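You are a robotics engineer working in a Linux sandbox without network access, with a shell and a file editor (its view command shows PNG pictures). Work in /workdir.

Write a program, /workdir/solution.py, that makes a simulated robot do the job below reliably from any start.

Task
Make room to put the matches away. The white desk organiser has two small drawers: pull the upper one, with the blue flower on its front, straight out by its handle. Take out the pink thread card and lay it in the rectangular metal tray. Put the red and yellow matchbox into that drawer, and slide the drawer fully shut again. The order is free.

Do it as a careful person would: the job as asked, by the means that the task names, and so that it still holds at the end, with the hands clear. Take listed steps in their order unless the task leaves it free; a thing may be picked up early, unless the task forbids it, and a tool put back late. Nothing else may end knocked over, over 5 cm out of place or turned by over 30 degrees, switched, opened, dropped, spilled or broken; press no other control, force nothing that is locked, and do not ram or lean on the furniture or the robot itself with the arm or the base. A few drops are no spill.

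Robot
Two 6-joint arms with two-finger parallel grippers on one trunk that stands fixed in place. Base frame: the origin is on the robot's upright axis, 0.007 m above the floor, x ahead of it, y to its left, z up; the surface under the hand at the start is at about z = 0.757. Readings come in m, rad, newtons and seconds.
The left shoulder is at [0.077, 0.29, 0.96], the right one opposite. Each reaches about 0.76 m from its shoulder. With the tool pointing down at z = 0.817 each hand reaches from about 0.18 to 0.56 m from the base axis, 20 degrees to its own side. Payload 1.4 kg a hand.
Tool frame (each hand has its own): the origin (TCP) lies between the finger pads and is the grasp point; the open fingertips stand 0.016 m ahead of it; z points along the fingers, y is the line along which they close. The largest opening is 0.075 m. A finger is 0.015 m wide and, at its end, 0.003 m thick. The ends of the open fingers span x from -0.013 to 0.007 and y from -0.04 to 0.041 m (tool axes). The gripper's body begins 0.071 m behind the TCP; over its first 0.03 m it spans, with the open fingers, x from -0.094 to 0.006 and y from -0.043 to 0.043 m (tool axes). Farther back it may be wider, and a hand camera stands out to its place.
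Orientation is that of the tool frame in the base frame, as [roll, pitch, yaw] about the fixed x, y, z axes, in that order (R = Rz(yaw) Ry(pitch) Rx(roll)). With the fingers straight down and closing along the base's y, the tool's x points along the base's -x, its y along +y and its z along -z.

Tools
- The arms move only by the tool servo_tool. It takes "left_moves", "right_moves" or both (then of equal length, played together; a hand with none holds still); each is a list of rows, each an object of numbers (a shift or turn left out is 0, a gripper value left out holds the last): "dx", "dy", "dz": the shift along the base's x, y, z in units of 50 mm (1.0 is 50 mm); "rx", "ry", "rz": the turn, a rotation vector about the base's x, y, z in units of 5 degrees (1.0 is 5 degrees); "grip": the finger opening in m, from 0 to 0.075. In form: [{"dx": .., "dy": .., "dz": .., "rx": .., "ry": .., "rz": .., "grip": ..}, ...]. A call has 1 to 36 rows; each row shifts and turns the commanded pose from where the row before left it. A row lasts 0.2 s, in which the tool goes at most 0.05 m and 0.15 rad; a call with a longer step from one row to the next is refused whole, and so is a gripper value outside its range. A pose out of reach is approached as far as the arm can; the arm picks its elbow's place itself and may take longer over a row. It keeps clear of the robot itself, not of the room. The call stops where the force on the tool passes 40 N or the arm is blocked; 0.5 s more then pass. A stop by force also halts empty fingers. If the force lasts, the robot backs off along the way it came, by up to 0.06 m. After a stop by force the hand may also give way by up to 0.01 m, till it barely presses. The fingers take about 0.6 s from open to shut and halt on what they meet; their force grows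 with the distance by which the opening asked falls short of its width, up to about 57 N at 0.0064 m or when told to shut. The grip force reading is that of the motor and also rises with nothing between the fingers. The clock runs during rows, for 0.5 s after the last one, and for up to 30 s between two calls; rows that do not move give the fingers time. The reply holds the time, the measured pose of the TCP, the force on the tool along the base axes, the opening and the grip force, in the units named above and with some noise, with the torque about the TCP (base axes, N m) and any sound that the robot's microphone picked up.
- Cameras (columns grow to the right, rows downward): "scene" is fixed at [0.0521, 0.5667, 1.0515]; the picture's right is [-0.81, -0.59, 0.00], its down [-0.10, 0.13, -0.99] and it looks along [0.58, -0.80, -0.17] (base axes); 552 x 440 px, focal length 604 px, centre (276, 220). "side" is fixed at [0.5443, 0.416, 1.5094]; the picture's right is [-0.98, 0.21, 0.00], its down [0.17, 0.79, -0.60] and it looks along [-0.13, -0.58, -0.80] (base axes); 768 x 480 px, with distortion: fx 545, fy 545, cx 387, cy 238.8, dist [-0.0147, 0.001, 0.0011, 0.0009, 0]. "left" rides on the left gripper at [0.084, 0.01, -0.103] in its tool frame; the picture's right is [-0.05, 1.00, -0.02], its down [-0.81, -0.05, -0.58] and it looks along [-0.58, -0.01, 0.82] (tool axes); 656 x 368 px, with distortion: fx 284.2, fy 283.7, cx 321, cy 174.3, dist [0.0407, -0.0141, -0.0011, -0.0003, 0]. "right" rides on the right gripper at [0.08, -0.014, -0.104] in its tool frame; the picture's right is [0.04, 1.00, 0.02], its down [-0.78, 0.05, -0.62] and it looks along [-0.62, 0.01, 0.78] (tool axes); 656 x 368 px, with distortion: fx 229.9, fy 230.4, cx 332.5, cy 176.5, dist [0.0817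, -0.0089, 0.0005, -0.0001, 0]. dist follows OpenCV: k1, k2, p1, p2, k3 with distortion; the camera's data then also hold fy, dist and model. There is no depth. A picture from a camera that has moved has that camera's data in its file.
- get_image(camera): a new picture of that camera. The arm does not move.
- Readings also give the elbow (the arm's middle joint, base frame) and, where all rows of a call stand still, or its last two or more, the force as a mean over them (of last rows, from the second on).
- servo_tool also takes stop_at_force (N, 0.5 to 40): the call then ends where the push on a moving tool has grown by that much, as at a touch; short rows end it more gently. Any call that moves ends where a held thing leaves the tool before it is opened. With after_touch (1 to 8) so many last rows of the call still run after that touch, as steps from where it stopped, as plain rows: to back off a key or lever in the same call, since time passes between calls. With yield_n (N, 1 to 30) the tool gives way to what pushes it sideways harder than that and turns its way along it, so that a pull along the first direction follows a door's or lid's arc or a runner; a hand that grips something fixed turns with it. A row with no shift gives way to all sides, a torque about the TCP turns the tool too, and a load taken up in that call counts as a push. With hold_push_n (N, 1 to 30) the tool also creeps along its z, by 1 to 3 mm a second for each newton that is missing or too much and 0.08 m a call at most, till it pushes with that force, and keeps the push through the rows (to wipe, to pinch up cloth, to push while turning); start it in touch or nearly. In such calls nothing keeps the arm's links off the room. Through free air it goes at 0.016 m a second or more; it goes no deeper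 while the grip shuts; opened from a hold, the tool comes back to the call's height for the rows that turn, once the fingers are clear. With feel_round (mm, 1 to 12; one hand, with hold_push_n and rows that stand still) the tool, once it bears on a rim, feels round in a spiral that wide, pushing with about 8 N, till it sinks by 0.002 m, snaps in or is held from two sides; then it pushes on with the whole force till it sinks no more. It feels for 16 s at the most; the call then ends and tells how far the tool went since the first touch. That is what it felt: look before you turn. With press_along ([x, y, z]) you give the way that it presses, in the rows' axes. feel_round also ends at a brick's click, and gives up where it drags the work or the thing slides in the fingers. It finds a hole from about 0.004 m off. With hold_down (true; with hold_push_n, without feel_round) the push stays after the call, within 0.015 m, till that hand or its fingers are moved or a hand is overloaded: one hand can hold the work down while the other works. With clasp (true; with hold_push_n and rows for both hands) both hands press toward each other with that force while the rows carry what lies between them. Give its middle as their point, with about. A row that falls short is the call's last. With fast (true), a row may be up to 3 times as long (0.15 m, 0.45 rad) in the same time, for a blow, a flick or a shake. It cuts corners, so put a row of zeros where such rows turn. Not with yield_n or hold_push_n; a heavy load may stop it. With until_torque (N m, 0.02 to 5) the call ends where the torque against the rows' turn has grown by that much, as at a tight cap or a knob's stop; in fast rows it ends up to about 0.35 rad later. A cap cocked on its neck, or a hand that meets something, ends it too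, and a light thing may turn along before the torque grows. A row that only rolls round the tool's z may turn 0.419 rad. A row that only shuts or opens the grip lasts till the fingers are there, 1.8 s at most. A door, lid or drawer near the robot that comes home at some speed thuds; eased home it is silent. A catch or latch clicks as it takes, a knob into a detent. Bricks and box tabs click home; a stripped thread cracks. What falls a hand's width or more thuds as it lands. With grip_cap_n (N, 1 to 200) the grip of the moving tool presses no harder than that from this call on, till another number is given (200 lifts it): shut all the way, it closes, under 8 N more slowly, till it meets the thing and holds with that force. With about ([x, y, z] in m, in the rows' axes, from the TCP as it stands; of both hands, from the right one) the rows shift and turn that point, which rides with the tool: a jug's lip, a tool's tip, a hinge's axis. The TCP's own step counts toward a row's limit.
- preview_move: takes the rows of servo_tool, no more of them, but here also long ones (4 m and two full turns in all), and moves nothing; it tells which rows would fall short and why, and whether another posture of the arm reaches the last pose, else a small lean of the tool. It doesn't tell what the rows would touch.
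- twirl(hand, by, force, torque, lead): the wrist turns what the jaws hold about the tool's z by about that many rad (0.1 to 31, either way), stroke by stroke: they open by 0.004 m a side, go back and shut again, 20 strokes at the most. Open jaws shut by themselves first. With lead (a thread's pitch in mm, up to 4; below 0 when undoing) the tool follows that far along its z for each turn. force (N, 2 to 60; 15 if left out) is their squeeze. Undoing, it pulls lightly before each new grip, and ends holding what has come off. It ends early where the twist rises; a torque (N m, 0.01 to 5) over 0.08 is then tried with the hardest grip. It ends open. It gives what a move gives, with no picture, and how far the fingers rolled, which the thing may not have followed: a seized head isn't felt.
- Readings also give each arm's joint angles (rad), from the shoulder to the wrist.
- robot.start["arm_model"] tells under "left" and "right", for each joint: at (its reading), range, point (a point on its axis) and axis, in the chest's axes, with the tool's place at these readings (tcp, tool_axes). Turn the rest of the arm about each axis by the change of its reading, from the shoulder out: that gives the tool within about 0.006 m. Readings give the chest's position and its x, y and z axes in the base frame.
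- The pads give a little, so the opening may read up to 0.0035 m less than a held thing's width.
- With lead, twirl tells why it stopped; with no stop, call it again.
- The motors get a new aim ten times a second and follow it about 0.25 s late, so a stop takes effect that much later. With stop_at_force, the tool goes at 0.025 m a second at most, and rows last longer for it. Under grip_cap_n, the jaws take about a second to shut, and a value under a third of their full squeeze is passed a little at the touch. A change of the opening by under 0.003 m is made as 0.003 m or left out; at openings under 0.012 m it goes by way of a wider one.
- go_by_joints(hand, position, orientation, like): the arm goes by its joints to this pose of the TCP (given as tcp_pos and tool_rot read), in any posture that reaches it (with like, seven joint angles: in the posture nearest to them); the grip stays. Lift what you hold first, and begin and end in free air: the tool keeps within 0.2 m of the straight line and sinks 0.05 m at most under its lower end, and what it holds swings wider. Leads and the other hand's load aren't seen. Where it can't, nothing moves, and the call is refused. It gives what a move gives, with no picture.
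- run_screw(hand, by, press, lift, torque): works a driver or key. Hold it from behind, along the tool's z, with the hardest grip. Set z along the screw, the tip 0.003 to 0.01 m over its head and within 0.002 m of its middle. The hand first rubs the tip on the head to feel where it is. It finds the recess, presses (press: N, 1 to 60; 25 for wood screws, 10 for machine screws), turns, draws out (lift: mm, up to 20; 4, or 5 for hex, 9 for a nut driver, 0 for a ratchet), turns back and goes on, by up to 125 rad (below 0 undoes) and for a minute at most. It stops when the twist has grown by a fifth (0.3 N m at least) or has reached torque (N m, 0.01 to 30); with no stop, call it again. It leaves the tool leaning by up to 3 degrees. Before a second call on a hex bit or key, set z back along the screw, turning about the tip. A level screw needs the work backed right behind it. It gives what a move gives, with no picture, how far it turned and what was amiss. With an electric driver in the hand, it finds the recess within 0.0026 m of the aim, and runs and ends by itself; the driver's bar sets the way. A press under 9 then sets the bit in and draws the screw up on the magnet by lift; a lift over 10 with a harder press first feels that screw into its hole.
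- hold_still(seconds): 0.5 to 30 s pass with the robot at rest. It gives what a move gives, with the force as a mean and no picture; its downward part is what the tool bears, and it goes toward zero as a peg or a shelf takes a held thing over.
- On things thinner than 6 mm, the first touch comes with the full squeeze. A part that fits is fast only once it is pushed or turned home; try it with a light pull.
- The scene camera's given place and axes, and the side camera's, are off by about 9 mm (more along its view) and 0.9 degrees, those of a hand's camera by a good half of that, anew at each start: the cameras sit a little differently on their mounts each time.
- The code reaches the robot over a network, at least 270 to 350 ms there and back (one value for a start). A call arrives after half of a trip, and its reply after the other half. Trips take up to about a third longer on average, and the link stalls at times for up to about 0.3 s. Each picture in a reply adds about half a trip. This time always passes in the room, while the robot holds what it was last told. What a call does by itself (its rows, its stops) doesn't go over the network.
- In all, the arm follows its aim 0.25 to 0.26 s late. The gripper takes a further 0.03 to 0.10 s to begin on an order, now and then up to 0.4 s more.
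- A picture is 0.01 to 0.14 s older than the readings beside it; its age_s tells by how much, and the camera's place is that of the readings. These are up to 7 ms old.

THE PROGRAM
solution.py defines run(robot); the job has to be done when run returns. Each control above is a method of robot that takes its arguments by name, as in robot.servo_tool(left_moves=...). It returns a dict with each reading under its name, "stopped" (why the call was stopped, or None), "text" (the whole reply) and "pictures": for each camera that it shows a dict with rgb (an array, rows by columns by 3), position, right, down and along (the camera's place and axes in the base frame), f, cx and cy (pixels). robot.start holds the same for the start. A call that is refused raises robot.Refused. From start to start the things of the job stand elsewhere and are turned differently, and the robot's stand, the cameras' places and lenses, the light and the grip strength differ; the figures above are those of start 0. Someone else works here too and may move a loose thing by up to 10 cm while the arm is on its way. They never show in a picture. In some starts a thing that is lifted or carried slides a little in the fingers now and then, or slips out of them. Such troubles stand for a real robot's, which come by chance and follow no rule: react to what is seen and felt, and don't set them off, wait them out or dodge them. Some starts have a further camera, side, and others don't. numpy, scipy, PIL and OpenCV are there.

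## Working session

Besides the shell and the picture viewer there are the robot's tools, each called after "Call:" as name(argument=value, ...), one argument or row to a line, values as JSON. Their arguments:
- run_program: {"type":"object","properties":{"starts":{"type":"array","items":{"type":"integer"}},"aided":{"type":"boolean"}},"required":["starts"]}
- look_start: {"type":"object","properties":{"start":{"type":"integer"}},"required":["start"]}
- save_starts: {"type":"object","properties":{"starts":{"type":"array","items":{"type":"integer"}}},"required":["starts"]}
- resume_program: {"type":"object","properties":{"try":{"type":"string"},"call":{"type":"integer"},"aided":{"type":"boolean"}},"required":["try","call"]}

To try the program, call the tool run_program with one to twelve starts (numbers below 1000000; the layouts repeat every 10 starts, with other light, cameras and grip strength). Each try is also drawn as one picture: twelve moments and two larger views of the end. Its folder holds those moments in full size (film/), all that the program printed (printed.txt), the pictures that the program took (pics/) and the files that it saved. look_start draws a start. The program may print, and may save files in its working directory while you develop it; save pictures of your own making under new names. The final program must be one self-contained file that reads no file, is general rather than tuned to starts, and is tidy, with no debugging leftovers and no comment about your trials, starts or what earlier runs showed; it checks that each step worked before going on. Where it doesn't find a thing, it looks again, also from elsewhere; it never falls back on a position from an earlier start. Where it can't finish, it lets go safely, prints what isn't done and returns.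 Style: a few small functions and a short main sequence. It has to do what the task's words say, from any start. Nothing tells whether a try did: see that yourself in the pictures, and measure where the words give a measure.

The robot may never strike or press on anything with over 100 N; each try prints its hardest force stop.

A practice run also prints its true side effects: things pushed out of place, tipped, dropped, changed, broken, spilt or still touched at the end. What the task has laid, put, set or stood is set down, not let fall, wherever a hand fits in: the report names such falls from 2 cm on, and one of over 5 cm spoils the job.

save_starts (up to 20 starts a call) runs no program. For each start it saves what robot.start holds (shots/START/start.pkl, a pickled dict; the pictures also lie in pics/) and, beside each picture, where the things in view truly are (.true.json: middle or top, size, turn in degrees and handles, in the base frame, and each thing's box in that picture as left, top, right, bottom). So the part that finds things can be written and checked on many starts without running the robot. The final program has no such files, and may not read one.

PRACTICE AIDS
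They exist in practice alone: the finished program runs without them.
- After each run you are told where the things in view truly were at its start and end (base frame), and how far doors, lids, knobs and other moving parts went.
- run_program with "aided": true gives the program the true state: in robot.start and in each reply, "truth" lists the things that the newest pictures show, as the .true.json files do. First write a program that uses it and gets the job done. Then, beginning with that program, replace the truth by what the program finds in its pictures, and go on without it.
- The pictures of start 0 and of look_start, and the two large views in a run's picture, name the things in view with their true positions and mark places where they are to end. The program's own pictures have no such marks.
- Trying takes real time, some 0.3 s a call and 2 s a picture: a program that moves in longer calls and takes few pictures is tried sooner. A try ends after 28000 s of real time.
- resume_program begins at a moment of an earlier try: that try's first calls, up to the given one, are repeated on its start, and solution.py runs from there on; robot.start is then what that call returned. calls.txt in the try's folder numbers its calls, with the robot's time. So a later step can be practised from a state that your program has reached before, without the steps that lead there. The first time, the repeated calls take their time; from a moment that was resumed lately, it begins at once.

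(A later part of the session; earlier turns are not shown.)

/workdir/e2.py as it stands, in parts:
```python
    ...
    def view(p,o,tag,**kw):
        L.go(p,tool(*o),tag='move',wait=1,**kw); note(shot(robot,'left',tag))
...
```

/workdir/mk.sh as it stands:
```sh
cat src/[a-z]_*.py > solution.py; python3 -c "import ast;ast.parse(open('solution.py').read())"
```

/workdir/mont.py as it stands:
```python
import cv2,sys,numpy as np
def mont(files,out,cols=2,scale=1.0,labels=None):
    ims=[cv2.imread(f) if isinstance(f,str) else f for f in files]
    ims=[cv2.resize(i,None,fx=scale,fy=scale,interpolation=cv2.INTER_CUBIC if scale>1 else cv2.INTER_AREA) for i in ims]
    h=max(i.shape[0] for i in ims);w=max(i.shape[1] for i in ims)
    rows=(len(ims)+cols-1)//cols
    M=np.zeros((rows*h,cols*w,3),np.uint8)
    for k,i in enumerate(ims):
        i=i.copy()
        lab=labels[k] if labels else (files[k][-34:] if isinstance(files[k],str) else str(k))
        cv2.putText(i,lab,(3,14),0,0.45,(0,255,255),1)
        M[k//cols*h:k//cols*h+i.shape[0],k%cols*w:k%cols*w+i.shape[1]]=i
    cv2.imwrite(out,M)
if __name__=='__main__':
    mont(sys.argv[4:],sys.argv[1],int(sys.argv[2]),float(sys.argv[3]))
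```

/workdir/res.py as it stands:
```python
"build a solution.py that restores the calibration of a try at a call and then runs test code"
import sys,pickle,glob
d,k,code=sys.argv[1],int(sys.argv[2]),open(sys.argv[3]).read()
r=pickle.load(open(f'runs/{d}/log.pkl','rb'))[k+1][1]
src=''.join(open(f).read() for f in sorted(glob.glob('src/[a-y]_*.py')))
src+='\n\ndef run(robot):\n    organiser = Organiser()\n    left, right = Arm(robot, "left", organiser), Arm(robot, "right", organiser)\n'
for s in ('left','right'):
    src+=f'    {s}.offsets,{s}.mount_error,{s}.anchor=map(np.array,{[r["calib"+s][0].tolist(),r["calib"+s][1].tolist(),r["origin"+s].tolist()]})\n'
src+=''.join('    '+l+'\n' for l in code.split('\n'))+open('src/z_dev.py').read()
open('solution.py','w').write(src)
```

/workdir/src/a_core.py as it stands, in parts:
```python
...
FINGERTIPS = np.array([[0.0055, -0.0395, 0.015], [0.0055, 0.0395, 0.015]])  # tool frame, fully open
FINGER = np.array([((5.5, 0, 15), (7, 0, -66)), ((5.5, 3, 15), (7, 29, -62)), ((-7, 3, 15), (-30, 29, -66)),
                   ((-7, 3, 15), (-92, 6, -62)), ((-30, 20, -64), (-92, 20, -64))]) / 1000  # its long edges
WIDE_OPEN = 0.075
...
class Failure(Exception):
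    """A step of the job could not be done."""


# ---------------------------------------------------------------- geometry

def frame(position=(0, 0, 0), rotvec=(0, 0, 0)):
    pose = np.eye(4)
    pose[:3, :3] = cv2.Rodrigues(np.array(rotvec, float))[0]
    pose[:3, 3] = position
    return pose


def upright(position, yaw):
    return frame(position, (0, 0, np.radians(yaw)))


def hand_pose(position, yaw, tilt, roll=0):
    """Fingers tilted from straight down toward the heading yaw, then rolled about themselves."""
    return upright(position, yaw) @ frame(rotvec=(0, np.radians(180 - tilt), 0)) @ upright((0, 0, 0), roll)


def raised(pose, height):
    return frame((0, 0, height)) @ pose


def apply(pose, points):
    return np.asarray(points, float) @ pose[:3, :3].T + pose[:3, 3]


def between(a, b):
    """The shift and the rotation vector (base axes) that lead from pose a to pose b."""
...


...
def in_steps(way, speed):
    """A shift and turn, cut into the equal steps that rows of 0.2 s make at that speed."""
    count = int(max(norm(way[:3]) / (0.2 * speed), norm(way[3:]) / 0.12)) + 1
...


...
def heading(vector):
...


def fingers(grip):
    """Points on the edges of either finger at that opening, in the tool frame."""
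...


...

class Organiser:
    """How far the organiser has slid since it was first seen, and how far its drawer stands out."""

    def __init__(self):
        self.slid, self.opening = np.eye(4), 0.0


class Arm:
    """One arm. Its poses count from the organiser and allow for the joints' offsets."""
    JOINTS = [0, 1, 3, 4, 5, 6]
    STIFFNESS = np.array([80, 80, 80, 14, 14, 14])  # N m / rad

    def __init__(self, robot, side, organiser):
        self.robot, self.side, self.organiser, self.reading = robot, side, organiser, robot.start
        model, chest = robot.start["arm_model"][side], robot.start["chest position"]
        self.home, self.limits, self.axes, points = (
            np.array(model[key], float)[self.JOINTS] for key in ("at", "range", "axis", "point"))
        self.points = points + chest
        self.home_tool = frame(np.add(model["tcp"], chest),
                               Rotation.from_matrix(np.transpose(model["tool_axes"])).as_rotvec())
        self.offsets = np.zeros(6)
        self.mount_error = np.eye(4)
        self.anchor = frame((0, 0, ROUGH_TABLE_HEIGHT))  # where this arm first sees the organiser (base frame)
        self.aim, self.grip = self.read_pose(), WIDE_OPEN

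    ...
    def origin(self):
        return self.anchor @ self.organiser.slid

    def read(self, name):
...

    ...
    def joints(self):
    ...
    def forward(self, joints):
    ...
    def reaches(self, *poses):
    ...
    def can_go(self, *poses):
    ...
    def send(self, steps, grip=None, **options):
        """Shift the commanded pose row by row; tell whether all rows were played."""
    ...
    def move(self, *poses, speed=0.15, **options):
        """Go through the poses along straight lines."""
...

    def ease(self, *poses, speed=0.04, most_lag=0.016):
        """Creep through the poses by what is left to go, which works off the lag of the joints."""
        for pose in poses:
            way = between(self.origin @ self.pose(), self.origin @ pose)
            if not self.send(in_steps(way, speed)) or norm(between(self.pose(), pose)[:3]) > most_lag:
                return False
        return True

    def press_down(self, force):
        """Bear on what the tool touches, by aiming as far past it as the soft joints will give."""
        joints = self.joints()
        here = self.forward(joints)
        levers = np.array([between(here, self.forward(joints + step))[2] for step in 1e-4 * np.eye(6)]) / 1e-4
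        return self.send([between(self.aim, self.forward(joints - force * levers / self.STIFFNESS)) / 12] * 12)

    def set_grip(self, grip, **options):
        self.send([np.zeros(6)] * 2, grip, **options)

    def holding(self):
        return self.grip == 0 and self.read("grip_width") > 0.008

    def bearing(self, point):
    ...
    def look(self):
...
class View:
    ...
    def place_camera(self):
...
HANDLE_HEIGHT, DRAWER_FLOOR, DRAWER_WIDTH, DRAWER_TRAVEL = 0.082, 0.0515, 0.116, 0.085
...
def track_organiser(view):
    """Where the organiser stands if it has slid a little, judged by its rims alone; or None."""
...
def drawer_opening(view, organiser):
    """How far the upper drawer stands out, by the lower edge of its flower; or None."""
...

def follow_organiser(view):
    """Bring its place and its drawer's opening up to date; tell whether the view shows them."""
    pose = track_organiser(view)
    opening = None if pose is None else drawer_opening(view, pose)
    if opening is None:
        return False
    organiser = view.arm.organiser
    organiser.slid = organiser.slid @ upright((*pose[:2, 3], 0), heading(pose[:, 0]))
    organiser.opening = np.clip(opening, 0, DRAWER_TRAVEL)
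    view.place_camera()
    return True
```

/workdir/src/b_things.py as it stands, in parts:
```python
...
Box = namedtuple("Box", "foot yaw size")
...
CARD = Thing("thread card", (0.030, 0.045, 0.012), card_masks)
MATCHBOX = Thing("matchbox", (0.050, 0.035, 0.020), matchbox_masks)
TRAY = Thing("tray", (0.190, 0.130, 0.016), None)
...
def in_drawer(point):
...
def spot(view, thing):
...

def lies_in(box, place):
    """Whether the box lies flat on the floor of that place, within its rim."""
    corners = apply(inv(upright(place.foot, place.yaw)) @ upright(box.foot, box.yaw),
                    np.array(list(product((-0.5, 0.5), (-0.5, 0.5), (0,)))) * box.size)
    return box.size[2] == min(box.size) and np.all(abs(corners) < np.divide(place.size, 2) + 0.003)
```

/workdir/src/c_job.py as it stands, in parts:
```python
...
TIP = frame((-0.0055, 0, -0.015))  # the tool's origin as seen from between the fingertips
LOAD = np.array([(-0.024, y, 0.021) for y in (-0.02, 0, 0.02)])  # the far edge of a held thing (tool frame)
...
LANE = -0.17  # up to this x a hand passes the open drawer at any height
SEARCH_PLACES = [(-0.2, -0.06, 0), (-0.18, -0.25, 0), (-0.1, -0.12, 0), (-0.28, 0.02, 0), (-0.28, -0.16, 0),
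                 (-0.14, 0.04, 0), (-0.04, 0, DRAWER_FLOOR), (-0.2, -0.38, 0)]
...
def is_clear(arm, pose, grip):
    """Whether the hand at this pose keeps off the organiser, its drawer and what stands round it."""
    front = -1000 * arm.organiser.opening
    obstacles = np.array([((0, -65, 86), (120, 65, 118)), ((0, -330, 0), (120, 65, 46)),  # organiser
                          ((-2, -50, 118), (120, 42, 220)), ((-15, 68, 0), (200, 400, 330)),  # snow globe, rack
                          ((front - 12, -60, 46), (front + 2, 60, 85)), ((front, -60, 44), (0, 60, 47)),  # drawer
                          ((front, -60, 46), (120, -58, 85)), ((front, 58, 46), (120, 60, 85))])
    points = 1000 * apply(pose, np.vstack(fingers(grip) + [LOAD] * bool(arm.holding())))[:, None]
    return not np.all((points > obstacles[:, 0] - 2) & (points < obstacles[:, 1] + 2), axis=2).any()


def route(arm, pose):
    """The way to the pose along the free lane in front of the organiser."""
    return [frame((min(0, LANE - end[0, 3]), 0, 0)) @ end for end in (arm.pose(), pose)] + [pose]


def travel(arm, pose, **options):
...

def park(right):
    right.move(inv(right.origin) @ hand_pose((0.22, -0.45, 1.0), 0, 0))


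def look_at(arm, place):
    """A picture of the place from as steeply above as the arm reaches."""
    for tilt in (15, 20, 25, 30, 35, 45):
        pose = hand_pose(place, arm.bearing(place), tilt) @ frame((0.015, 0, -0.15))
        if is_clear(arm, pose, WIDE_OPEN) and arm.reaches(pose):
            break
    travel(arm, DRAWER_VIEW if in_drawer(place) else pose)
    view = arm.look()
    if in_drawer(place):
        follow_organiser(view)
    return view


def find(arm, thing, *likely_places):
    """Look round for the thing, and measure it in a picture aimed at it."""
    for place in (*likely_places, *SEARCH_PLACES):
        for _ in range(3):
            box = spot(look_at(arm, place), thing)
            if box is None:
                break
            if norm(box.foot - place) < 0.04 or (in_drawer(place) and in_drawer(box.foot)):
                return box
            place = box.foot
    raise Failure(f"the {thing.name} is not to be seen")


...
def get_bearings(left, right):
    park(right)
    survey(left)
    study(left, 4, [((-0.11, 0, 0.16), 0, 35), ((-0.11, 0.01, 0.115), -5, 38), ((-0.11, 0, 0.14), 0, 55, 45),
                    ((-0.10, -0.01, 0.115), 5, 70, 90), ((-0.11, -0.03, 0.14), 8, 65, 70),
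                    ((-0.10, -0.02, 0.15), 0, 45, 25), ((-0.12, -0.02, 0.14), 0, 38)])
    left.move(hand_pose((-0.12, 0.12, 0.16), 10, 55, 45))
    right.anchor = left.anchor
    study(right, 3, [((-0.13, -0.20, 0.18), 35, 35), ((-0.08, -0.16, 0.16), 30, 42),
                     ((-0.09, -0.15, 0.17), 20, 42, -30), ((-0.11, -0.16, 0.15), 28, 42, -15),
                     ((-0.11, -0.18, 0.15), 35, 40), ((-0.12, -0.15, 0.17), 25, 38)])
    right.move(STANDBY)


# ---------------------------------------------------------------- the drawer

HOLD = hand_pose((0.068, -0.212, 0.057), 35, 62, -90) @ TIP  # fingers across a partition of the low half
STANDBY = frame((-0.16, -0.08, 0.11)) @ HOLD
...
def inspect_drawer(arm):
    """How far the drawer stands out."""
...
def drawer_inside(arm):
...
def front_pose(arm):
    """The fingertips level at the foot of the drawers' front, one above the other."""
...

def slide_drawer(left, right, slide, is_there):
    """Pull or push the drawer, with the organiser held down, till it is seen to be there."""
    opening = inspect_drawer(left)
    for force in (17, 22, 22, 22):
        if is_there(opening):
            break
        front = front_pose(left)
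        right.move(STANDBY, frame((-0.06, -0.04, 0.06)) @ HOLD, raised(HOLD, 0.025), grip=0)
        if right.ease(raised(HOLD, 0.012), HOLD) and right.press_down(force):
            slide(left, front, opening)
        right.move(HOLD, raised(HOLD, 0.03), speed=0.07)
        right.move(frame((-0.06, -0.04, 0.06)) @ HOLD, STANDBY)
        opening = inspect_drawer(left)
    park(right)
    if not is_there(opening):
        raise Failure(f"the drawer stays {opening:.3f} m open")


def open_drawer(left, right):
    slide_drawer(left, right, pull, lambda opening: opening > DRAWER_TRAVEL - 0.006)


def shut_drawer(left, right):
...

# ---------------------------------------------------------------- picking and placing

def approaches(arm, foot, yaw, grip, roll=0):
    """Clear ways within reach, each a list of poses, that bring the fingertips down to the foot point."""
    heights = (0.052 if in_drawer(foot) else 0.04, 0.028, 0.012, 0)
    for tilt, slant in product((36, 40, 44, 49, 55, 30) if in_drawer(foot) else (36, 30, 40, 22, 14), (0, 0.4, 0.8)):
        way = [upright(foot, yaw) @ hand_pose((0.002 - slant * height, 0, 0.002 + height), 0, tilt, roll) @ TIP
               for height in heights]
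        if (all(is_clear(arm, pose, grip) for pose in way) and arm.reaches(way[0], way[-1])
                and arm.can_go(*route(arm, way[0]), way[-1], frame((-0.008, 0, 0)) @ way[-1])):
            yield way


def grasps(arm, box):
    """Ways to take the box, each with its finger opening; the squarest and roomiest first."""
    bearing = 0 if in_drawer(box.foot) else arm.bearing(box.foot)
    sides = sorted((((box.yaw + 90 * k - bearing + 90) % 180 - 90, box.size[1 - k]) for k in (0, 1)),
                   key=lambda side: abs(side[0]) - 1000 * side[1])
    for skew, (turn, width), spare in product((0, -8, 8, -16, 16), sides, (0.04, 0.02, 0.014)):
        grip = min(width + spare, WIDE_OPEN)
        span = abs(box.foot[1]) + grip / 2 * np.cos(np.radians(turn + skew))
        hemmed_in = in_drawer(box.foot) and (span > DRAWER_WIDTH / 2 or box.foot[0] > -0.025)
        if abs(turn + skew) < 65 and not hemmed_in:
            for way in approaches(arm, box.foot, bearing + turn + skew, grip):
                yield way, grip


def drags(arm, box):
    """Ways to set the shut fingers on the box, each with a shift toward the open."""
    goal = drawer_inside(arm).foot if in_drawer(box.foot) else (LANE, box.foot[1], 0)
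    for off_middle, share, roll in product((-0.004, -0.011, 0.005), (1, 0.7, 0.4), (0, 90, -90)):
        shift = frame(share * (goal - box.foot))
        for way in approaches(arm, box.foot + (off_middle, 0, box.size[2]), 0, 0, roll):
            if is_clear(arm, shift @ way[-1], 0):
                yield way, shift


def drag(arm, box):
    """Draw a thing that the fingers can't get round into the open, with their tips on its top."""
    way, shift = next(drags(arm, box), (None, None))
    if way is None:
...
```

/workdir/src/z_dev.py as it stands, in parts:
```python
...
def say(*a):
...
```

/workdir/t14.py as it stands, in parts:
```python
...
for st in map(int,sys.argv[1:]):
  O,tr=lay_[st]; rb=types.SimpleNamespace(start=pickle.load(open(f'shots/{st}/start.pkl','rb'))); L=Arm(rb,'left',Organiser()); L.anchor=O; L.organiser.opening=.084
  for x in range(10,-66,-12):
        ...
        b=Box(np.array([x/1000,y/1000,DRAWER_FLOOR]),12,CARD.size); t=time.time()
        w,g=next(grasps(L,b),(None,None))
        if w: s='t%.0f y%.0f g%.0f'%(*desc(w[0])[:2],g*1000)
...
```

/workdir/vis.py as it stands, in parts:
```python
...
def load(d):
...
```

Call:
resume_program(
  try="013_start22",
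  call=51,
  aided=true,
)

```text
start 22: the program ran to its end; ended at 302 s after 90 calls; force stops 0; side effects: none; picture: runs/016_start22/film.png
truly, at the start (base frame, m): upper organiser drawer middle [0.626, 0.283, 0.828], slid to 0.0 (shut 0.0, open 0.085); pink thread card middle [0.62, 0.275, 0.827], turned -72.0 degrees; candle tray top [0.342, -0.023, 0.773], turned 135.0 degrees; matchbox middle [0.423, 0.167, 0.779], turned 161.0 degrees; upper organiser drawer top [0.632, 0.283, 0.819], turned -84.0 degrees; foil mould middle [0.378, 0.366, 0.773], turned -70.0 degrees; foil mould middle [0.276, 0.354, 0.773], turned 52.0 degrees; foil mould middle [0.327, 0.443, 0.773], turned -162.0 degrees; cooling tray middle [0.342, -0.023, 0.777], turned 135.0 degrees; foil mould middle [0.422, 0.431, 0.773], turned 146.0 degrees; foil mould middle [0.426, 0.482, 0.773], turned 25.0 degrees; foil mould middle [0.344, 0.529, 0.773], turned -63.0 degrees; foil mould middle [0.39, 0.519, 0.773], turned 61.0 degrees; tabbed wick middle [0.485, 0.417, 0.771], turned 160.0 degrees; tabbed wick middle [0.491, 0.427, 0.771], turned 47.0 degrees; tabbed wick middle [0.482, 0.456, 0.779], turned 2.0 degrees
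truly, at the end (base frame, m): upper organiser drawer middle [0.533, 0.272, 0.828], slid to 0.085 (shut 0.0, open 0.085); pink thread card middle [0.527, 0.279, 0.827], turned -71.0 degrees; candle tray top [0.342, -0.023, 0.773], turned 135.0 degrees; matchbox middle [0.423, 0.167, 0.779], turned 161.0 degrees; upper organiser drawer top [0.539, 0.273, 0.819], turned -84.0 degrees; flower snow globe middle [0.609, 0.277, 0.919], turned -84.0 degrees; putty tube middle [0.624, 0.397, 0.925], turned 6.0 degrees; epoxy sachet middle [0.608, 0.417, 0.919], turned 5.0 degrees; super glue tube middle [0.593, 0.436, 0.924], turned 4.0 degrees; lower organiser drawer middle [0.618, 0.282, 0.785], slid to 0.0 (shut 0.0, open 0.085); desk organiser middle [0.638, 0.2, 0.828], turned -84.0 degrees; tabbed wick middle [0.498, 0.417, 0.772], turned -2.0 degrees; tabbed wick middle [0.485, 0.417, 0.771], turned 160.0 degrees; foil mould middle [0.378, 0.366, 0.773], turned -70.0 degrees; white spray bottle middle [0.642, 0.453, 0.968], turned -103.0 degrees; glass scent bottle middle [0.588, 0.493, 0.951], turned -78.0 degrees
truly, parts that move: upper organiser drawer slides from 0 (shut) to 85 (open) mm: 0 at the start, 0 to 85 on the way, 85 at the end; lower organiser drawer slides from 0 (shut) to 85 (open) mm: 0 at the start, 0 to 0 on the way, 0 at the end
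```

```bash
cd /workdir && sh mk.sh; grep -A2 "SPOT\|press_down" runs/016*/say.txt | grep -v "^--\| 1[0-9][0-9]) lag" | sed 's/ lag.*//; s/h12 q[0-9.]*//; s/SPOT thread card//' | paste - - - - - | cut -c1-200; grep TRACK runs/016*/say.txt | cut -c1-22 | paste -s
```

```text
2  (-17 -25 52) 10  true (-17 -25 58) 11 tilt 0	VAR 36 -90 3 -0.002 (-14, 10)	7 L press_down t120 tip (-19 -24 63)	8 L  t122 tip (-28 -19 64)	9 L  t123 tip (-33 -16 63)
13  (-32 -16 52) 12  true (-32 -17 58) 11 tilt 0	VAR 40 -90 3 -0.002 (20, 0)	18 L press_down t146 tip (-34 -15 63)	19 L  t148 tip (-16 -17 63)	20 L  t149 tip (-14 -17 63)
24  (-12 -18 52) 10  true (-12 -18 58) 11 tilt 0	VAR 40 -90 3 -0.009 (-15, 12)	29 L press_down t172 tip (-19 -18 63)	30 L  t174 tip (-29 -9 63)	31 L  t175 tip (-35 -5 63)
35  (-26 -6 52) 10  true (-27 -6 58) 11 tilt 0	VAR 40 90 3 -0.002 (20, 10)	40 L press_down t198 tip (-27 -8 63)	41 L  t200 tip (-10 3 63)	42 L  t201 tip (-8 4 63)
46  (-8 5 52) 10  true (-7 5 58) 11 tilt 0	VAR 36 90 2 -0.006 (-25, 0)	51 L press_down t224 tip (-13 5 64)	52 L  t226 tip (-32 6 64)	53 L  t228 tip (-40 5 64)
57  (-36 10 52) 16  true (-32 9 58) 12 tilt 0	VAR 44 0 3 -0.002 (-10, -10)	62 L press_down t248 tip (-40 10 63)	63 L  t250 tip (-40 6 63)	64 L  t251 tip (-48 -1 63)
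68  (-46 2 52) 12  true (-41 3 58) 12 tilt 0	VAR 36 0 3 -0.002 (8, -15)	73 L press_down t270 tip (-50 2 63)	74 L  t271 tip (-42 -7 63)	75 L  t273 tip (-40 -11 62)
79  (-35 -7 52) 16  true (-31 -9 58) 13 tilt 0	VAR 40 0 3 -0.002 (-12, 15)	84 L press_down t291 tip (-39 -7 63)	85 L  t292 tip (-41 -0 63)	86 L  t294 tip (-47 8 63)
90  (-44 8 52) 16  true (-40 7 58) 13 tilt 0				
2 TRACK [ 0.1 -0.2 -0.	13 TRACK [ 0.   0.1 -0	24 TRACK [-0.3  0.3 -0	35 TRACK [ 0.2 -0.4 -0	46 TRACK [-6.8 -0.  -0	57 TRACK [-0.8  0.1 -1	68 TRACK [ 0.4 -0.4 -1	79 TRACK [-0.1 -0.  -1	90 TRACK [ 0.2 -0.1 -0
```

```bash
cd /workdir && cat > t17.py <<'E'
from off import *
lay_=pickle.load(open('lay.pkl','rb'))
for st in range(10):
  O,tr=lay_[st]; rb=types.SimpleNamespace(start=pickle.load(open(f'shots/{st}/start.pkl','rb'))); R=Arm(rb,'right',Organiser()); R.anchor=O
  o=f'{st} {O[:2,3].round(2)} b{R.bearing(np.array([.068,-.165,0])):.0f} '
  for yaw,tilt,roll in ((35,62,-90),(35,62,90),(45,62,90),(35,70,90),(50,62,-90)):
    o+=' '+''.join('+' if R.reaches(*(hand_pose((.068,y,z),yaw,tilt,roll)@TIP for z in (.057,.082))) else '.' for y in (-.13,-.15,-.165,-.18,-.195,-.212))
  print(o)
E
python3 t17.py
```

```text
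0 [0.61 0.1 ] b27  ++++++ ++++++ ++++++ ++++++ ++++++
1 [0.58 0.16] b27  ++++++ ++++++ ++++++ ++++++ ++++++
2 [0.58 0.28] b29  ++++++ ++++++ ..++++ ++++++ ++++++
3 [0.6  0.14] b20  ++++++ ++++++ ++++++ ++++++ ++++++
4 [0.58 0.22] b27  ++++++ ++++++ ++++++ ++++++ ++++++
5 [0.59 0.19] b32  ++++++ ++++++ ++++++ ++++++ ++++++
6 [0.57 0.21] b25  ++++++ ++++++ ++++++ ++++++ ++++++
7 [0.61 0.17] b25  ++++++ ++++++ ++++++ ++++++ ++++++
8 [0.55 0.23] b29  ++++++ ++++++ ++++++ ++++++ ++++++
9 [0.62 0.21] b28  ++++++ ++++++ .+++++ ++++++ ++++++
```

```bash
cd /workdir && grep -n "OPENING" runs/013_start21/say.txt | tail -3; cat > x1.py <<'E'
global HOLD
for y,yaw,roll,force in ((-0.165,38,90,20),(-0.19,42,-90,20),(-0.212,35,-90,20)):
  HOLD = hand_pose((0.068, y, 0.057), yaw, 62, roll) @ TIP
  for slide in (push,pull):
    opening = inspect_drawer(left); say('VAR',y,roll,slide.__name__)
    front = front_pose(left)
    right.move(frame((-0.16, -0.08, 0.11)) @ HOLD, frame((-0.06, -0.04, 0.06)) @ HOLD, raised(HOLD, 0.025), grip=0)
    if right.ease(raised(HOLD, 0.012), HOLD) and right.press_down(force):
        _e=left.ease
        def e(*a,**k):
            ok=_e(*a,**k)
            if k.get('speed'): robot.get_image(camera='scene'); right.look()
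            return ok
        left.ease=e; slide(left, front, opening); left.ease=_e
    right.move(HOLD, raised(HOLD, 0.03), speed=0.07)
    right.move(frame((-0.06, -0.04, 0.06)) @ HOLD, frame((-0.16, -0.08, 0.11)) @ HOLD)
inspect_drawer(left)
E
python3 res.py 013_start21 122 x1.py
```

```text
124:122 OPENING 83.0 0.082
139:136 OPENING 8.0 0.009
154:150 OPENING -0.5 0.0007
```

Call:
resume_program(
  try="013_start21",
  call=122,
  aided=true,
)

```text
start 21: the program ran to its end; ended at 330 s after 59 calls; force stops 0; side effects: none; picture: runs/017_start21/film.png
truly, at the start (base frame, m): upper organiser drawer middle [0.626, 0.163, 0.821], slid to 0.0 (shut 0.0, open 0.085); pink thread card middle [0.619, 0.156, 0.82], turned -78.0 degrees; candle tray top [0.463, -0.059, 0.766], turned 1.0 degrees; matchbox middle [0.453, 0.159, 0.772], turned -131.0 degrees; foil mould middle [0.387, 0.298, 0.765], turned -64.0 degrees; foil mould middle [0.269, 0.313, 0.765], turned 95.0 degrees; foil mould middle [0.362, 0.359, 0.765], turned -124.0 degrees; foil mould middle [0.438, 0.337, 0.765], turned 137.0 degrees; tabbed wick middle [0.51, 0.302, 0.763], turned 153.0 degrees; tabbed wick middle [0.524, 0.3, 0.765], turned -9.0 degrees; foil mould middle [0.459, 0.374, 0.765], turned 18.0 degrees; tabbed wick middle [0.518, 0.311, 0.763], turned 40.0 degrees; flower snow globe middle [0.617, 0.159, 0.912], turned -90.0 degrees; tabbed wick middle [0.512, 0.341, 0.772], turned -5.0 degrees; tabbed wick middle [0.517, 0.357, 0.763], turned 94.0 degrees; foil mould middle [0.428, 0.415, 0.765], turned 54.0 degrees
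truly, at the end (base frame, m): upper organiser drawer middle [0.542, 0.164, 0.821], slid to 0.0834 (shut 0.0, open 0.085); pink thread card middle [0.459, -0.067, 0.772], turned -130.0 degrees; candle tray top [0.463, -0.059, 0.766], turned 1.0 degrees; matchbox middle [0.531, 0.164, 0.824], turned -93.0 degrees; upper organiser drawer top [0.548, 0.164, 0.812], turned -93.0 degrees; flower snow globe middle [0.616, 0.156, 0.912], turned -93.0 degrees; cooling tray middle [0.463, -0.059, 0.77], turned 1.0 degrees; putty tube middle [0.646, 0.265, 0.918], turned -1.0 degrees; pink lip balm pot middle [0.599, -0.046, 0.785], turned -93.0 degrees; tabbed wick middle [0.51, 0.302, 0.763], turned 153.0 degrees; epoxy sachet middle [0.633, 0.287, 0.912], turned -2.0 degrees; tabbed wick middle [0.524, 0.3, 0.765], turned -9.0 degrees; super glue tube middle [0.62, 0.308, 0.916], turned -3.0 degrees; lower organiser drawer middle [0.626, 0.16, 0.778], slid to 0.0 (shut 0.0, open 0.085); red toadstool figurine middle [0.628, -0.129, 0.785], turned -75.0 degrees; foil mould middle [0.387, 0.298, 0.765], turned -64.0 degrees
truly, parts that move: upper organiser drawer slides from 0 (shut) to 85 (open) mm: 0 at the start, 0 to 83.4 on the way, 83.4 at the end; lower organiser drawer slides from 0 (shut) to 85 (open) mm: 0 at the start, 0 to 0 on the way, 0 at the end
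```

```bash
cd /workdir && sh mk.sh; grep "VAR\|TRACK\|OPEN\|press_down\|!!\|Error" runs/017*/say.txt | cut -c1-220
```

```text
2 TRACK [ 0.   0.  -0.5 -0.3  0.4 -0. ]
2 OPENING 83.5 0.082
VAR -0.165 90 push
6 R press_down t231 tip (65 -167 50) lag (-94 -41 -158) F (-1 -1 18) g0.0 43.6  
18 TRACK [ 2.5  0.3 -0.2 -0.2  0.4 -2.2]
18 OPENING -1.0 0.0
VAR -0.165 90 pull
22 R press_down t268 tip (65 -167 50) lag (-95 -42 -158) F (-4 -1 18) g0.0 43.6  
35 TRACK [-1.2 -1.3 -0.4 -0.3  0.2 -1.5]
35 OPENING 84.5 0.0834
VAR -0.19 -90 push
36 R  t301 tip (-86 -252 170) lag (0 0 0) F (0 1 0) g0.0 44.2 !!  right hand out of reach, approached as far as the arm can: row 7 (row 7: joint 6 at its end (1 is at the shoulder); short by 0.002 m and 0.122 rad)
37 R ease t302 tip (-85 -252 170) lag (0 0 0) F (1 1 1) g0.0 43.3 !!  right hand out of reach, approached as far as the arm can: row 1 (row 1: joint 6 at its end (1 is at the shoulder); short by 0.007 m and 0.105 rad)
38 R  t304 tip (-86 -253 169) lag (0 0 0) F (-2 1 2) g0.0 43.5 !!  right hand out of reach, approached as far as the arm can: row 1 (row 1: joint 6 at its end (1 is at the shoulder); short by 0.009 m and 0.122 rad)
39 R  t305 tip (-85 -254 169) lag (0 0 0) F (-1 1 -1) g0.0 43.8 !!  right hand out of reach, approached as far as the arm can: row 1 (row 1: joint 6 at its end (1 is at the shoulder); short by 0.005 m and 0.122 rad)
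41 TRACK [-0.   0.2 -0.  -0.2  0.2  0. ]
41 OPENING 84.5 0.0834
VAR -0.19 -90 pull
42 R  t309 tip (-85 -255 169) lag (0 0 0) F (-2 -0 1) g0.0 43.9 !!  right hand out of reach, approached as far as the arm can: row 1 (row 1: joint 6 at its end (1 is at the shoulder); short by 0.001 m and 0.122 rad)
43 R ease t310 tip (-85 -256 167) lag (0 0 0) F (-4 -1 1) g0.0 43.8 !!  right hand out of reach, approached as far as the arm can: row 1 (row 1: joint 6 at its end (1 is at the shoulder); short by 0.007 m and 0.105 rad)
44 R  t311 tip (-85 -256 167) lag (0 0 0) F (-3 0 1) g0.0 44.3 !!  right hand out of reach, approached as far as the arm can: row 1 (row 1: joint 6 at its end (1 is at the shoulder); short by 0.009 m and 0.122 rad)
45 R  t312 tip (-84 -257 167) lag (0 0 0) F (-4 -1 0) g0.0 43.7 !!  right hand out of reach, approached as far as the arm can: row 1 (row 1: joint 6 at its end (1 is at the shoulder); short by 0.005 m and 0.105 rad)
47 TRACK [ 0.3 -0.4 -0.1 -0.2  0.2 -0. ]
47 OPENING 84.5 0.0834
VAR -0.212 -90 push
48 R  t317 tip (-85 -257 166) lag (0 0 0) F (-2 0 -4) g0.0 43.4 !!  right hand out of reach, approached as far as the arm can: row 1 (row 1: joint 6 at its end (1 is at the shoulder); short by 0.001 m and 0.122 rad)
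49 R ease t318 tip (-83 -258 167) lag (0 0 0) F (-3 -0 -0) g0.0 43.5 !!  right hand out of reach, approached as far as the arm can: row 1 (row 1: joint 6 at its end (1 is at the shoulder); short by 0.007 m and 0.105 rad)
50 R  t319 tip (-82 -259 167) lag (0 0 0) F (-4 0 1) g0.0 44.1 !!  right hand out of reach, approached as far as the arm can: row 1 (row 1: joint 6 at its end (1 is at the shoulder); short by 0.008 m and 0.122 rad)
51 R  t320 tip (-81 -260 167) lag (0 0 0) F (-3 -0 0) g0.0 43.6 !!  right hand out of reach, approached as far as the arm can: row 1 (row 1: joint 6 at its end (1 is at the shoulder); short by 0.005 m and 0.122 rad)
53 TRACK [-0.1  0.2 -0.4 -0.2  0.2 -0. ]
53 OPENING 85.0 0.0834
VAR -0.212 -90 pull
54 R  t324 tip (-80 -260 168) lag (0 0 0) F (-2 0 0) g0.0 43.5 !!  right hand out of reach, approached as far as the arm can: row 1 (row 1: joint 6 at its end (1 is at the shoulder); short by 0.001 m and 0.122 rad)
55 R ease t325 tip (-80 -262 167) lag (0 0 0) F (-4 -1 1) g0.0 43.9 !!  right hand out of reach, approached as far as the arm can: row 1 (row 1: joint 6 at its end (1 is at the shoulder); short by 0.007 m and 0.105 rad)
56 R  t326 tip (-79 -263 166) lag (0 0 0) F (-4 0 0) g0.0 43.9 !!  right hand out of reach, approached as far as the arm can: row 1 (row 1: joint 6 at its end (1 is at the shoulder); short by 0.009 m and 0.122 rad)
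57 R  t327 tip (-79 -263 167) lag (0 0 0) F (-4 0 0) g0.0 44.0 !!  right hand out of reach, approached as far as the arm can: row 1 (row 1: joint 6 at its end (1 is at the shoulder); short by 0.004 m and 0.122 rad)
59 TRACK [-0.1  0.1 -0.3 -0.2  0.2  0.1]
59 OPENING 84.5 0.0834
```

```bash
cd /workdir && ls runs/017*/pics | head; python3 mont.py v/a.png 2 1.0 $(ls runs/017*/pics/*scene*.png | tail -1) $(ls runs/017*/pics/*right*.png | tail -1)
```

```text
151_left.json
151_left.png
154_left.json
154_left.png
166_scene.json
166_scene.png
167_right.json
167_right.png
173_left.json
173_left.png
```

View /workdir/v/a.png

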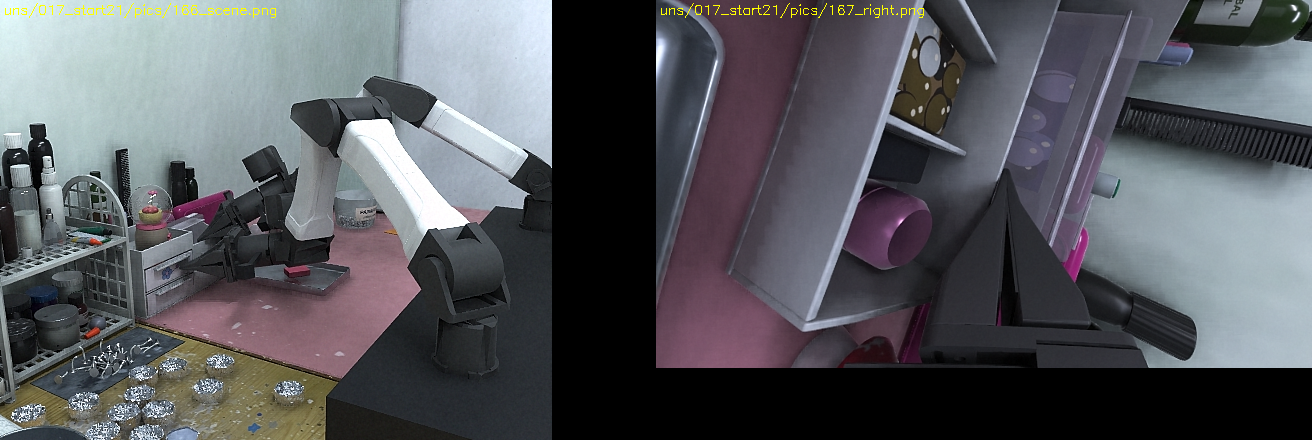

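```bash
cd /workdir && python3 - <<'E'
def sub(s,a,b,new):
    i=s.index(a); j=s.index(b,i) if b else len(s); return s[:i]+new+s[j:]
s=open('src/a_core.py').read()
s=sub(s,"FINGER = ","WIDE_OPEN",'''FINGER = np.array([((5.5, 0, 15), (7, 0, -66)), ((5.5, 3, 15), (6, 11, -23)), ((6, 11, -23), (7, 29, -62)),
                   ((-7, 3, 15), (-92, 6, -62)), ((7, 29, -66), (-92, 20, -64))]) / 1000  # its edges, when shut
''')
s=sub(s,"class Organiser:","class Arm:",'''class Desk:
    """What has been seen: how the organiser has slid, how far its drawer stands out, where things lie."""

    def __init__(self):
        self.slid, self.opening, self.boxes = np.eye(4), 0.0, {}


''')
s=s.replace("side, organiser):","side, desk):").replace("self.organiser, self.reading = robot, side, organiser,","self.desk, self.reading = robot, side, desk,").replace("self.organiser.slid","self.desk.slid")
s=s.replace('''    organiser = view.arm.organiser
    organiser.slid = organiser.slid @ upright((*pose[:2, 3], 0), heading(pose[:, 0]))
    organiser.opening = np.clip(opening, 0, DRAWER_TRAVEL)
''','')
s=sub(s,"def follow_organiser",None,'''def follow_organiser(view):
    """Bring its place and its drawer's opening up to date; tell whether the view shows both."""
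    desk, pose = view.arm.desk, track_organiser(view)
    if pose is None:
        return False
    opening = drawer_opening(view, pose)
    desk.slid = desk.slid @ upright((*pose[:2, 3], 0), heading(pose[:, 0]))
    if opening is not None:
        desk.opening = np.clip(opening, 0, DRAWER_TRAVEL)
    view.place_camera()
    return opening is not None
''')
s=s.replace('''        return self.grip == 0 and self.read("grip_width") > 0.008
''','''        return self.grip == 0 and self.read("grip_width") > 0.008 and self.read("grip_force") > 2.5
''')
s=sub(s,"        return self.send([between(self.aim, self.forward(joints - force","    def set_grip",'''        way = between(self.aim, self.forward(joints - force * levers / self.STIFFNESS))
        return self.send([way * min(1, self.MOST_GIVE / norm(way[:3])) / 12] * 12)

''')
s=s.replace("  # N m / rad\n","  # N m / rad\n    MOST_GIVE = 0.19  # a tool much farther than this from its aim counts as blocked\n")
open('src/a_core.py','w').write(s)

s=open('src/c_job.py').read().replace("arm.organiser.","arm.desk.")
s=sub(s,"SEARCH_PLACES =","def route(",'''SEARCH_PLACES = [(-0.2, -0.06, 0), (-0.18, -0.25, 0), (-0.04, 0, DRAWER_FLOOR), (-0.1, -0.12, 0), (-0.28, 0.02, 0),
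                 (-0.28, -0.16, 0), (-0.12, 0.04, 0), (-0.2, -0.38, 0)]


def is_clear(arm, pose, grip):
    """Whether the hand at this pose has room to shut, and keeps off the organiser and what is round it."""
    front, tray = -1000 * arm.desk.opening, arm.desk.boxes.get(TRAY)
    obstacles = np.array([((0, -65, 86), (120, 65, 118)), ((0, -330, 0), (120, 65, 46)),  # organiser
                          ((-2, -50, 118), (120, 42, 220)), ((-15, 68, 0), (200, 400, 330)),  # snow globe, rack
                          ((front - 12, -60, 46), (front + 2, 60, 85)), ((front, -60, 44), (0, 60, 47)),  # drawer
                          ((front, -60, 46), (120, -58, 85)), ((front, 58, 46), (120, 60, 85))]) / 1000
    sweep = np.linspace(*(FINGERTIPS * [1, grip / WIDE_OPEN, 1]), 16)
    points = apply(pose, np.vstack([*fingers(grip), sweep] + [LOAD] * bool(arm.holding())))
    if tray is not None and np.any((abs(beyond_rim(tray, points)) < 0.006) & (points[:, 2] < tray.size[2])):
        return False
    return not any(np.all((points > low - 0.002) & (points < high + 0.002), 1).any() for low, high in obstacles)


''')
s=sub(s,"def park(","def look_at(",'''def park(arm):
    pose = inv(arm.origin) @ hand_pose((0.24, 0.38 if arm.side == "left" else -0.45, 1.0), 0, 0)
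    arm.move(raised(arm.pose(), max(0, 0.13 - arm.pose()[2, 3])), pose)


''')
s=sub(s,"def find(","# -----",'''def find(arm, thing):
    """Look for the thing where it last was, then all round; measure it in a picture aimed at it."""
    boxes = arm.desk.boxes
    for place in ([boxes[thing].foot] if thing in boxes else []) + SEARCH_PLACES:
        for _ in range(3):
            box = spot(look_at(arm, place), thing)
            if box is None:
                break
            if norm(box.foot - place) < 0.04 or (in_drawer(place) and in_drawer(box.foot)):
                boxes[thing] = box
                return box
            place = box.foot
    raise Covered(f"the {thing.name} is not to be seen")


''')
s=s.replace("((-0.09, -0.15, 0.17), 20, 42, -30), ((-0.11, -0.16, 0.15), 28, 42, -15)","((-0.08, -0.16, 0.17), 42, 42, 30), ((-0.10, -0.17, 0.15), 38, 42, 15)")
s=s.replace("    right.move(STANDBY)\n\n\n","    park(right)\n\n\n")
s=s.replace("hand_pose((0.068, -0.212, 0.057), 35, 62, -90)","hand_pose((0.068, -0.17, 0.057), 38, 62, 90)")
s=sub(s,"def slide_drawer(","def open_drawer",'''def slide_drawer(left, right, slide, is_there):
    """Pull or push the drawer, with the organiser held down, till it is seen to be there."""
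    openings = [inspect_drawer(left)]
    while not is_there(openings[-1]):
        if len(openings) > 4 or (len(openings) > 2 and abs(openings[-1] - openings[-2]) < 0.003 < openings[-1]):
            raise Failure(f"the drawer stays {openings[-1]:.3f} m open")
        front = front_pose(left)
        right.move(STANDBY, frame((-0.06, -0.04, 0.06)) @ HOLD, raised(HOLD, 0.025), grip=0)
        if right.ease(raised(HOLD, 0.012), HOLD) and right.press_down(20):
            slide(left, front, openings[-1])
        right.move(HOLD, raised(HOLD, 0.03), speed=0.07)
        right.move(frame((-0.06, -0.04, 0.06)) @ HOLD, STANDBY)
        openings.append(inspect_drawer(left))
    park(right)


''')
s=sub(s,"# ---------------------------------------------------------------- picking",None,'''# ---------------------------------------------------------------- picking and placing

def approaches(arm, foot, yaw, grip, roll=0):
    """Clear ways within reach, each a list of poses, that bring the fingertips down to the foot point."""
    heights = (0.056 if in_drawer(foot) else 0.045, 0.028, 0.012, 0)
    for tilt, slant in product((36, 40, 30, 22, 14), (0, 0.4, 0.8)):
        way = [upright(foot, yaw) @ hand_pose((0.002 - slant * height, 0, 0.002 + height), 0, tilt, roll) @ TIP
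               for height in heights]
        if (all(is_clear(arm, pose, grip) for pose in way) and arm.reaches(way[0], way[-1])
                and arm.can_go(*route(arm, way[0]), way[-1], frame((-0.008, 0, 0)) @ way[-1])):
            yield way


def grasps(arm, box):
    """Ways to take the box, each with its width and a finger opening; the squarest and roomiest first."""
    bearing = 0 if in_drawer(box.foot) else arm.bearing(box.foot)
    sides = sorted((((box.yaw + 90 * k - bearing + 90) % 180 - 90, box.size[1 - k]) for k in (0, 1)),
                   key=lambda side: abs(side[0]) - 1000 * side[1])
    for skew, (turn, width), spare in product((0, -8, 8, -16, 16), sides, (0.025, 0.016)):
        if abs(turn + skew) < 65:
            for way in approaches(arm, box.foot, bearing + turn + skew, width + spare):
                yield way, width, width + spare


def drags(arm, box):
    """Ways to set the shut fingers on the box, each with a shift toward the open."""
    goal = (drawer_inside(arm) if in_drawer(box.foot) else free_place(arm)).foot
    for off_middle, share, roll in product((-0.003, -0.01, 0.005), (1, 0.7, 0.4), (0, 90, -90)):
        shift = frame(share * (goal - box.foot))
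        for way in approaches(arm, box.foot + (off_middle, 0, box.size[2]), 0, 0, roll):
            if is_clear(arm, shift @ way[-1], 0):
                yield way, shift


def drag(arm, box):
    """Draw a thing that the fingers can't get round into the open, with their tips on its top."""
    way, shift = next(drags(arm, box), (None, None))
    if way is None:
        raise Covered("there is no room for the fingers")
    if travel(arm, way[0], grip=0) and arm.ease(*way[1:]) and arm.press_down(3):
        way = [shift @ pose for pose in way]
        for _ in range(2):
            arm.send(in_steps(arm.left_to_go(way[-1]) * [1, 1, 0, 0, 0, 0], 0.02))
    arm.move(*way[::-1], frame((-0.04, 0, 0.04)) @ way[0], speed=0.06)


def pick(arm, thing, box, wary):
    """Take the thing, aiming by a last look from close by. If wary, only if that look shows it."""
    way, width, grip = next(grasps(arm, box), (None, None, None))
    if way is None:
        return drag(arm, box)
    travel(arm, way[0], grip=grip)
    seen = spot(arm.look(), thing)
    if seen and norm(seen.foot - box.foot) < (0.012 if wary else 0.025):
        way = [frame(seen.foot - box.foot) @ pose for pose in way]
    elif wary or seen:
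        return
    if arm.ease(*way[1:]):
        arm.set_grip(0, grip_cap_n=10)
        if abs(arm.read("grip_width") - width) > 0.004:
            arm.set_grip(grip)
    arm.move(*way[-2::-1], speed=0.06)


def lay(arm, place):
    """Set the held thing down as near the middle of the place as the arm reaches."""
    grip = arm.read("grip_width") + 0.014
    room = np.maximum(np.divide(place.size[:2], 2) - 0.042, 0)
    offsets = sorted(product(np.linspace(-room[0], room[0], 7), np.linspace(-room[1], room[1], 3), (0,)), key=norm)
    way = next((way for foot in apply(upright(place.foot, place.yaw), offsets) for way in
                approaches(arm, foot, 0 if in_drawer(foot) else arm.bearing(foot), grip)), None)
    if way is None:
        raise OutOfReach(f"the {arm.side} arm does not reach the place")
    if travel(arm, way[0]):
        if arm.ease(*way[1:]):
            arm.set_grip(grip)
        arm.move(*way[-2::-1], speed=0.06)


def bring(arm, thing, locate_place):
    """Carry the thing over, again if it is missed or slips, till it is seen to lie in its place."""
    place, tried_at = locate_place(arm), np.inf
    for _ in range(10):
        if not arm.holding():
            arm.set_grip(WIDE_OPEN)
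            box = find(arm, thing)
            if lies_in(box, place):
                return
            pick(arm, thing, box, wary=norm(box.foot - tried_at) > 0.005)
            tried_at = box.foot
        if arm.holding():
            place = locate_place(arm)
        if arm.holding():
            lay(arm, place)
            arm.desk.boxes[thing] = place._replace(size=thing.size)
    raise Failure(f"the {thing.name} keeps slipping away")


# ---------------------------------------------------------------- the job

def locate_tray(arm):
    return find(arm, TRAY)


def locate_drawer(arm):
    look_at(arm, drawer_inside(arm).foot)
    return drawer_inside(arm)


def free_place(arm):
    """The spot on the table, well in front of the drawer, that is farthest from the things seen."""
    spots = np.array(list(product((-0.2, -0.23, -0.26), (-0.12, -0.08, -0.04, 0), (0,))))
    room = np.min([beyond_rim(box, spots) for box in arm.desk.boxes.values()], 0)
    return Box(spots[np.minimum(room, 0.06).argmax()], 0, (0.1, 0.1, 0.02))


def clear_the_way(arm):
    """Move the matchbox if it lies where the open drawer would keep the hand from it."""
    locate_tray(arm)
    x, y, _ = find(arm, MATCHBOX).foot
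    if x > -0.155 and y > -0.13:
        place = free_place(arm)
        bring(arm, MATCHBOX, lambda _: place)


def lay_card_in_tray(left, right):
    try:
        bring(left, CARD, locate_tray)
    except Covered:
        shut_drawer(left, right)
        bring(left, CARD, locate_tray)
    except OutOfReach:
        withdraw(left)
        bring(right, CARD, locate_tray)
        park(right)


def put_matchbox_in_drawer(left, right):
    open_drawer(left, right)
    try:
        bring(left, MATCHBOX, locate_drawer)
    except Covered:
        shut_drawer(left, right)
        clear_the_way(left)
        open_drawer(left, right)
        bring(left, MATCHBOX, locate_drawer)


def withdraw(arm):
    """Set down what the hand still holds, and take it out of the way."""
    if arm.holding():
        lay(arm, free_place(arm))
    park(arm)


def run(robot):
    desk = Desk()
    left, right = Arm(robot, "left", desk), Arm(robot, "right", desk)
    steps = [get_bearings, clear_the_way, open_drawer, lay_card_in_tray, put_matchbox_in_drawer, shut_drawer,
             lay_card_in_tray]
    try:
        while steps:
            steps[0](left, right)
            steps.pop(0)
        print("done")
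    except (Failure, robot.Refused) as trouble:
        print(f"Stopped, as {trouble}. Not done:", ", ".join(step.__name__.replace("_", " ") for step in steps))
    withdraw(left)
    withdraw(right)
''')
s=s.replace("def clear_the_way(arm):","def clear_the_way(arm, _=None):")
open('src/c_job.py','w').write(s)

s=open('src/a_core.py').read()
s=s.replace('''    """A step of the job could not be done."""
''','''    """A step of the job could not be done."""


class Covered(Failure):
    """A thing can't be seen or got at where it lies."""


class OutOfReach(Failure):
    """A place is too far for this arm."""
''')
s=sub(s,"    def ease(","    def press_down",'''    def left_to_go(self, pose):
        return between(self.origin @ self.pose(), self.origin @ pose)

    def ease(self, *poses, speed=0.04, most_lag=0.016):
        """Creep through the poses by what is left to go, which works off the lag of the joints."""
        return all(self.send(in_steps(self.left_to_go(pose), speed)) and norm(self.left_to_go(pose)[:3]) < most_lag
                   for pose in poses)

''')
open('src/a_core.py','w').write(s)
s=open('src/b_things.py').read()
s=sub(s,"def lies_in(",None,'''def beyond_rim(box, points):
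    """How far each point lies outside the box's outline; less than 0 within it."""
    return (abs(apply(inv(upright(box.foot, box.yaw)), points)) - np.divide(box.size, 2))[:, :2].max(1)


def lies_in(box, place):
    """Whether the box lies flat on the floor of that place, within its rim."""
    corners = apply(upright(box.foot, box.yaw), np.array(list(product((-0.5, 0.5), (-0.5, 0.5), (0,)))) * box.size)
    return (in_drawer(box.foot) == in_drawer(place.foot) and box.size[2] == min(box.size)
            and beyond_rim(place, corners).max() < 0.003)
''')
open('src/b_things.py','w').write(s)
for f in ('off.py','t14.py','t17.py','res.py'):
    s=open(f).read().replace('Organiser()','Desk()').replace('L.organiser','L.desk'); open(f,'w').write(s)
E
sed -i 's/w,g=next(grasps(L,b),(None,None))/w,_,g=next(grasps(L,b),(None,None,None))/' t14.py; python3 t14.py 9
```

```text
  10 D t36 r90 o-8 s62 | D t36 r90 o-8 s57 | D t36 r90 o-8 s54 | D t36 r90 o-8 s54 | D t36 r-90 o-8 s57 | D t36 r-90 o-8 s62 | 
  -2 D t36 r90 o-1 s53 | D t36 r90 o-1 s46 | D t36 r90 o-1 s42 | D t36 r90 o-1 s42 | D t36 r-90 o-1 s46 | D t36 r-90 o-1 s53 | 
 -14 D t36 r90 o-1 s44 | D t36 r90 o-1 s35 | D t36 r90 o-1 s30 | D t36 r90 o-1 s30 | D t14 r90 o-1 s35 | D t36 r-90 o-1 s44 | 
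 -26 D t36 r90 o-1 s37 | D t36 r90 o-1 s26 | D t36 r90 o-1 s19 | D t36 r90 o-1 s19 | D t14 r90 o-1 s26 | D t36 r-90 o-1 s37 | 
 -38 D t36 r0 o-1 s33 | D t36 r0 o-1 s21 | t40 y4 g70 | t40 y4 g61 | D t36 r0 o-1 s21 | D t36 r0 o-1 s33 | 
 -50 D t36 r0 o-1 s34 | D t36 r0 o-1 s21 | t36 y4 g70 | t36 y4 g61 | D t36 r0 o-1 s21 | D t36 r0 o-1 s34 | 
 -62 D t36 r0 o-1 s38 | D t36 r0 o-1 s28 | D t36 r0 o-1 s21 | D t36 r0 o-1 s21 | D t36 r0 o-1 s28 | D t36 r0 o-1 s38 | 
```

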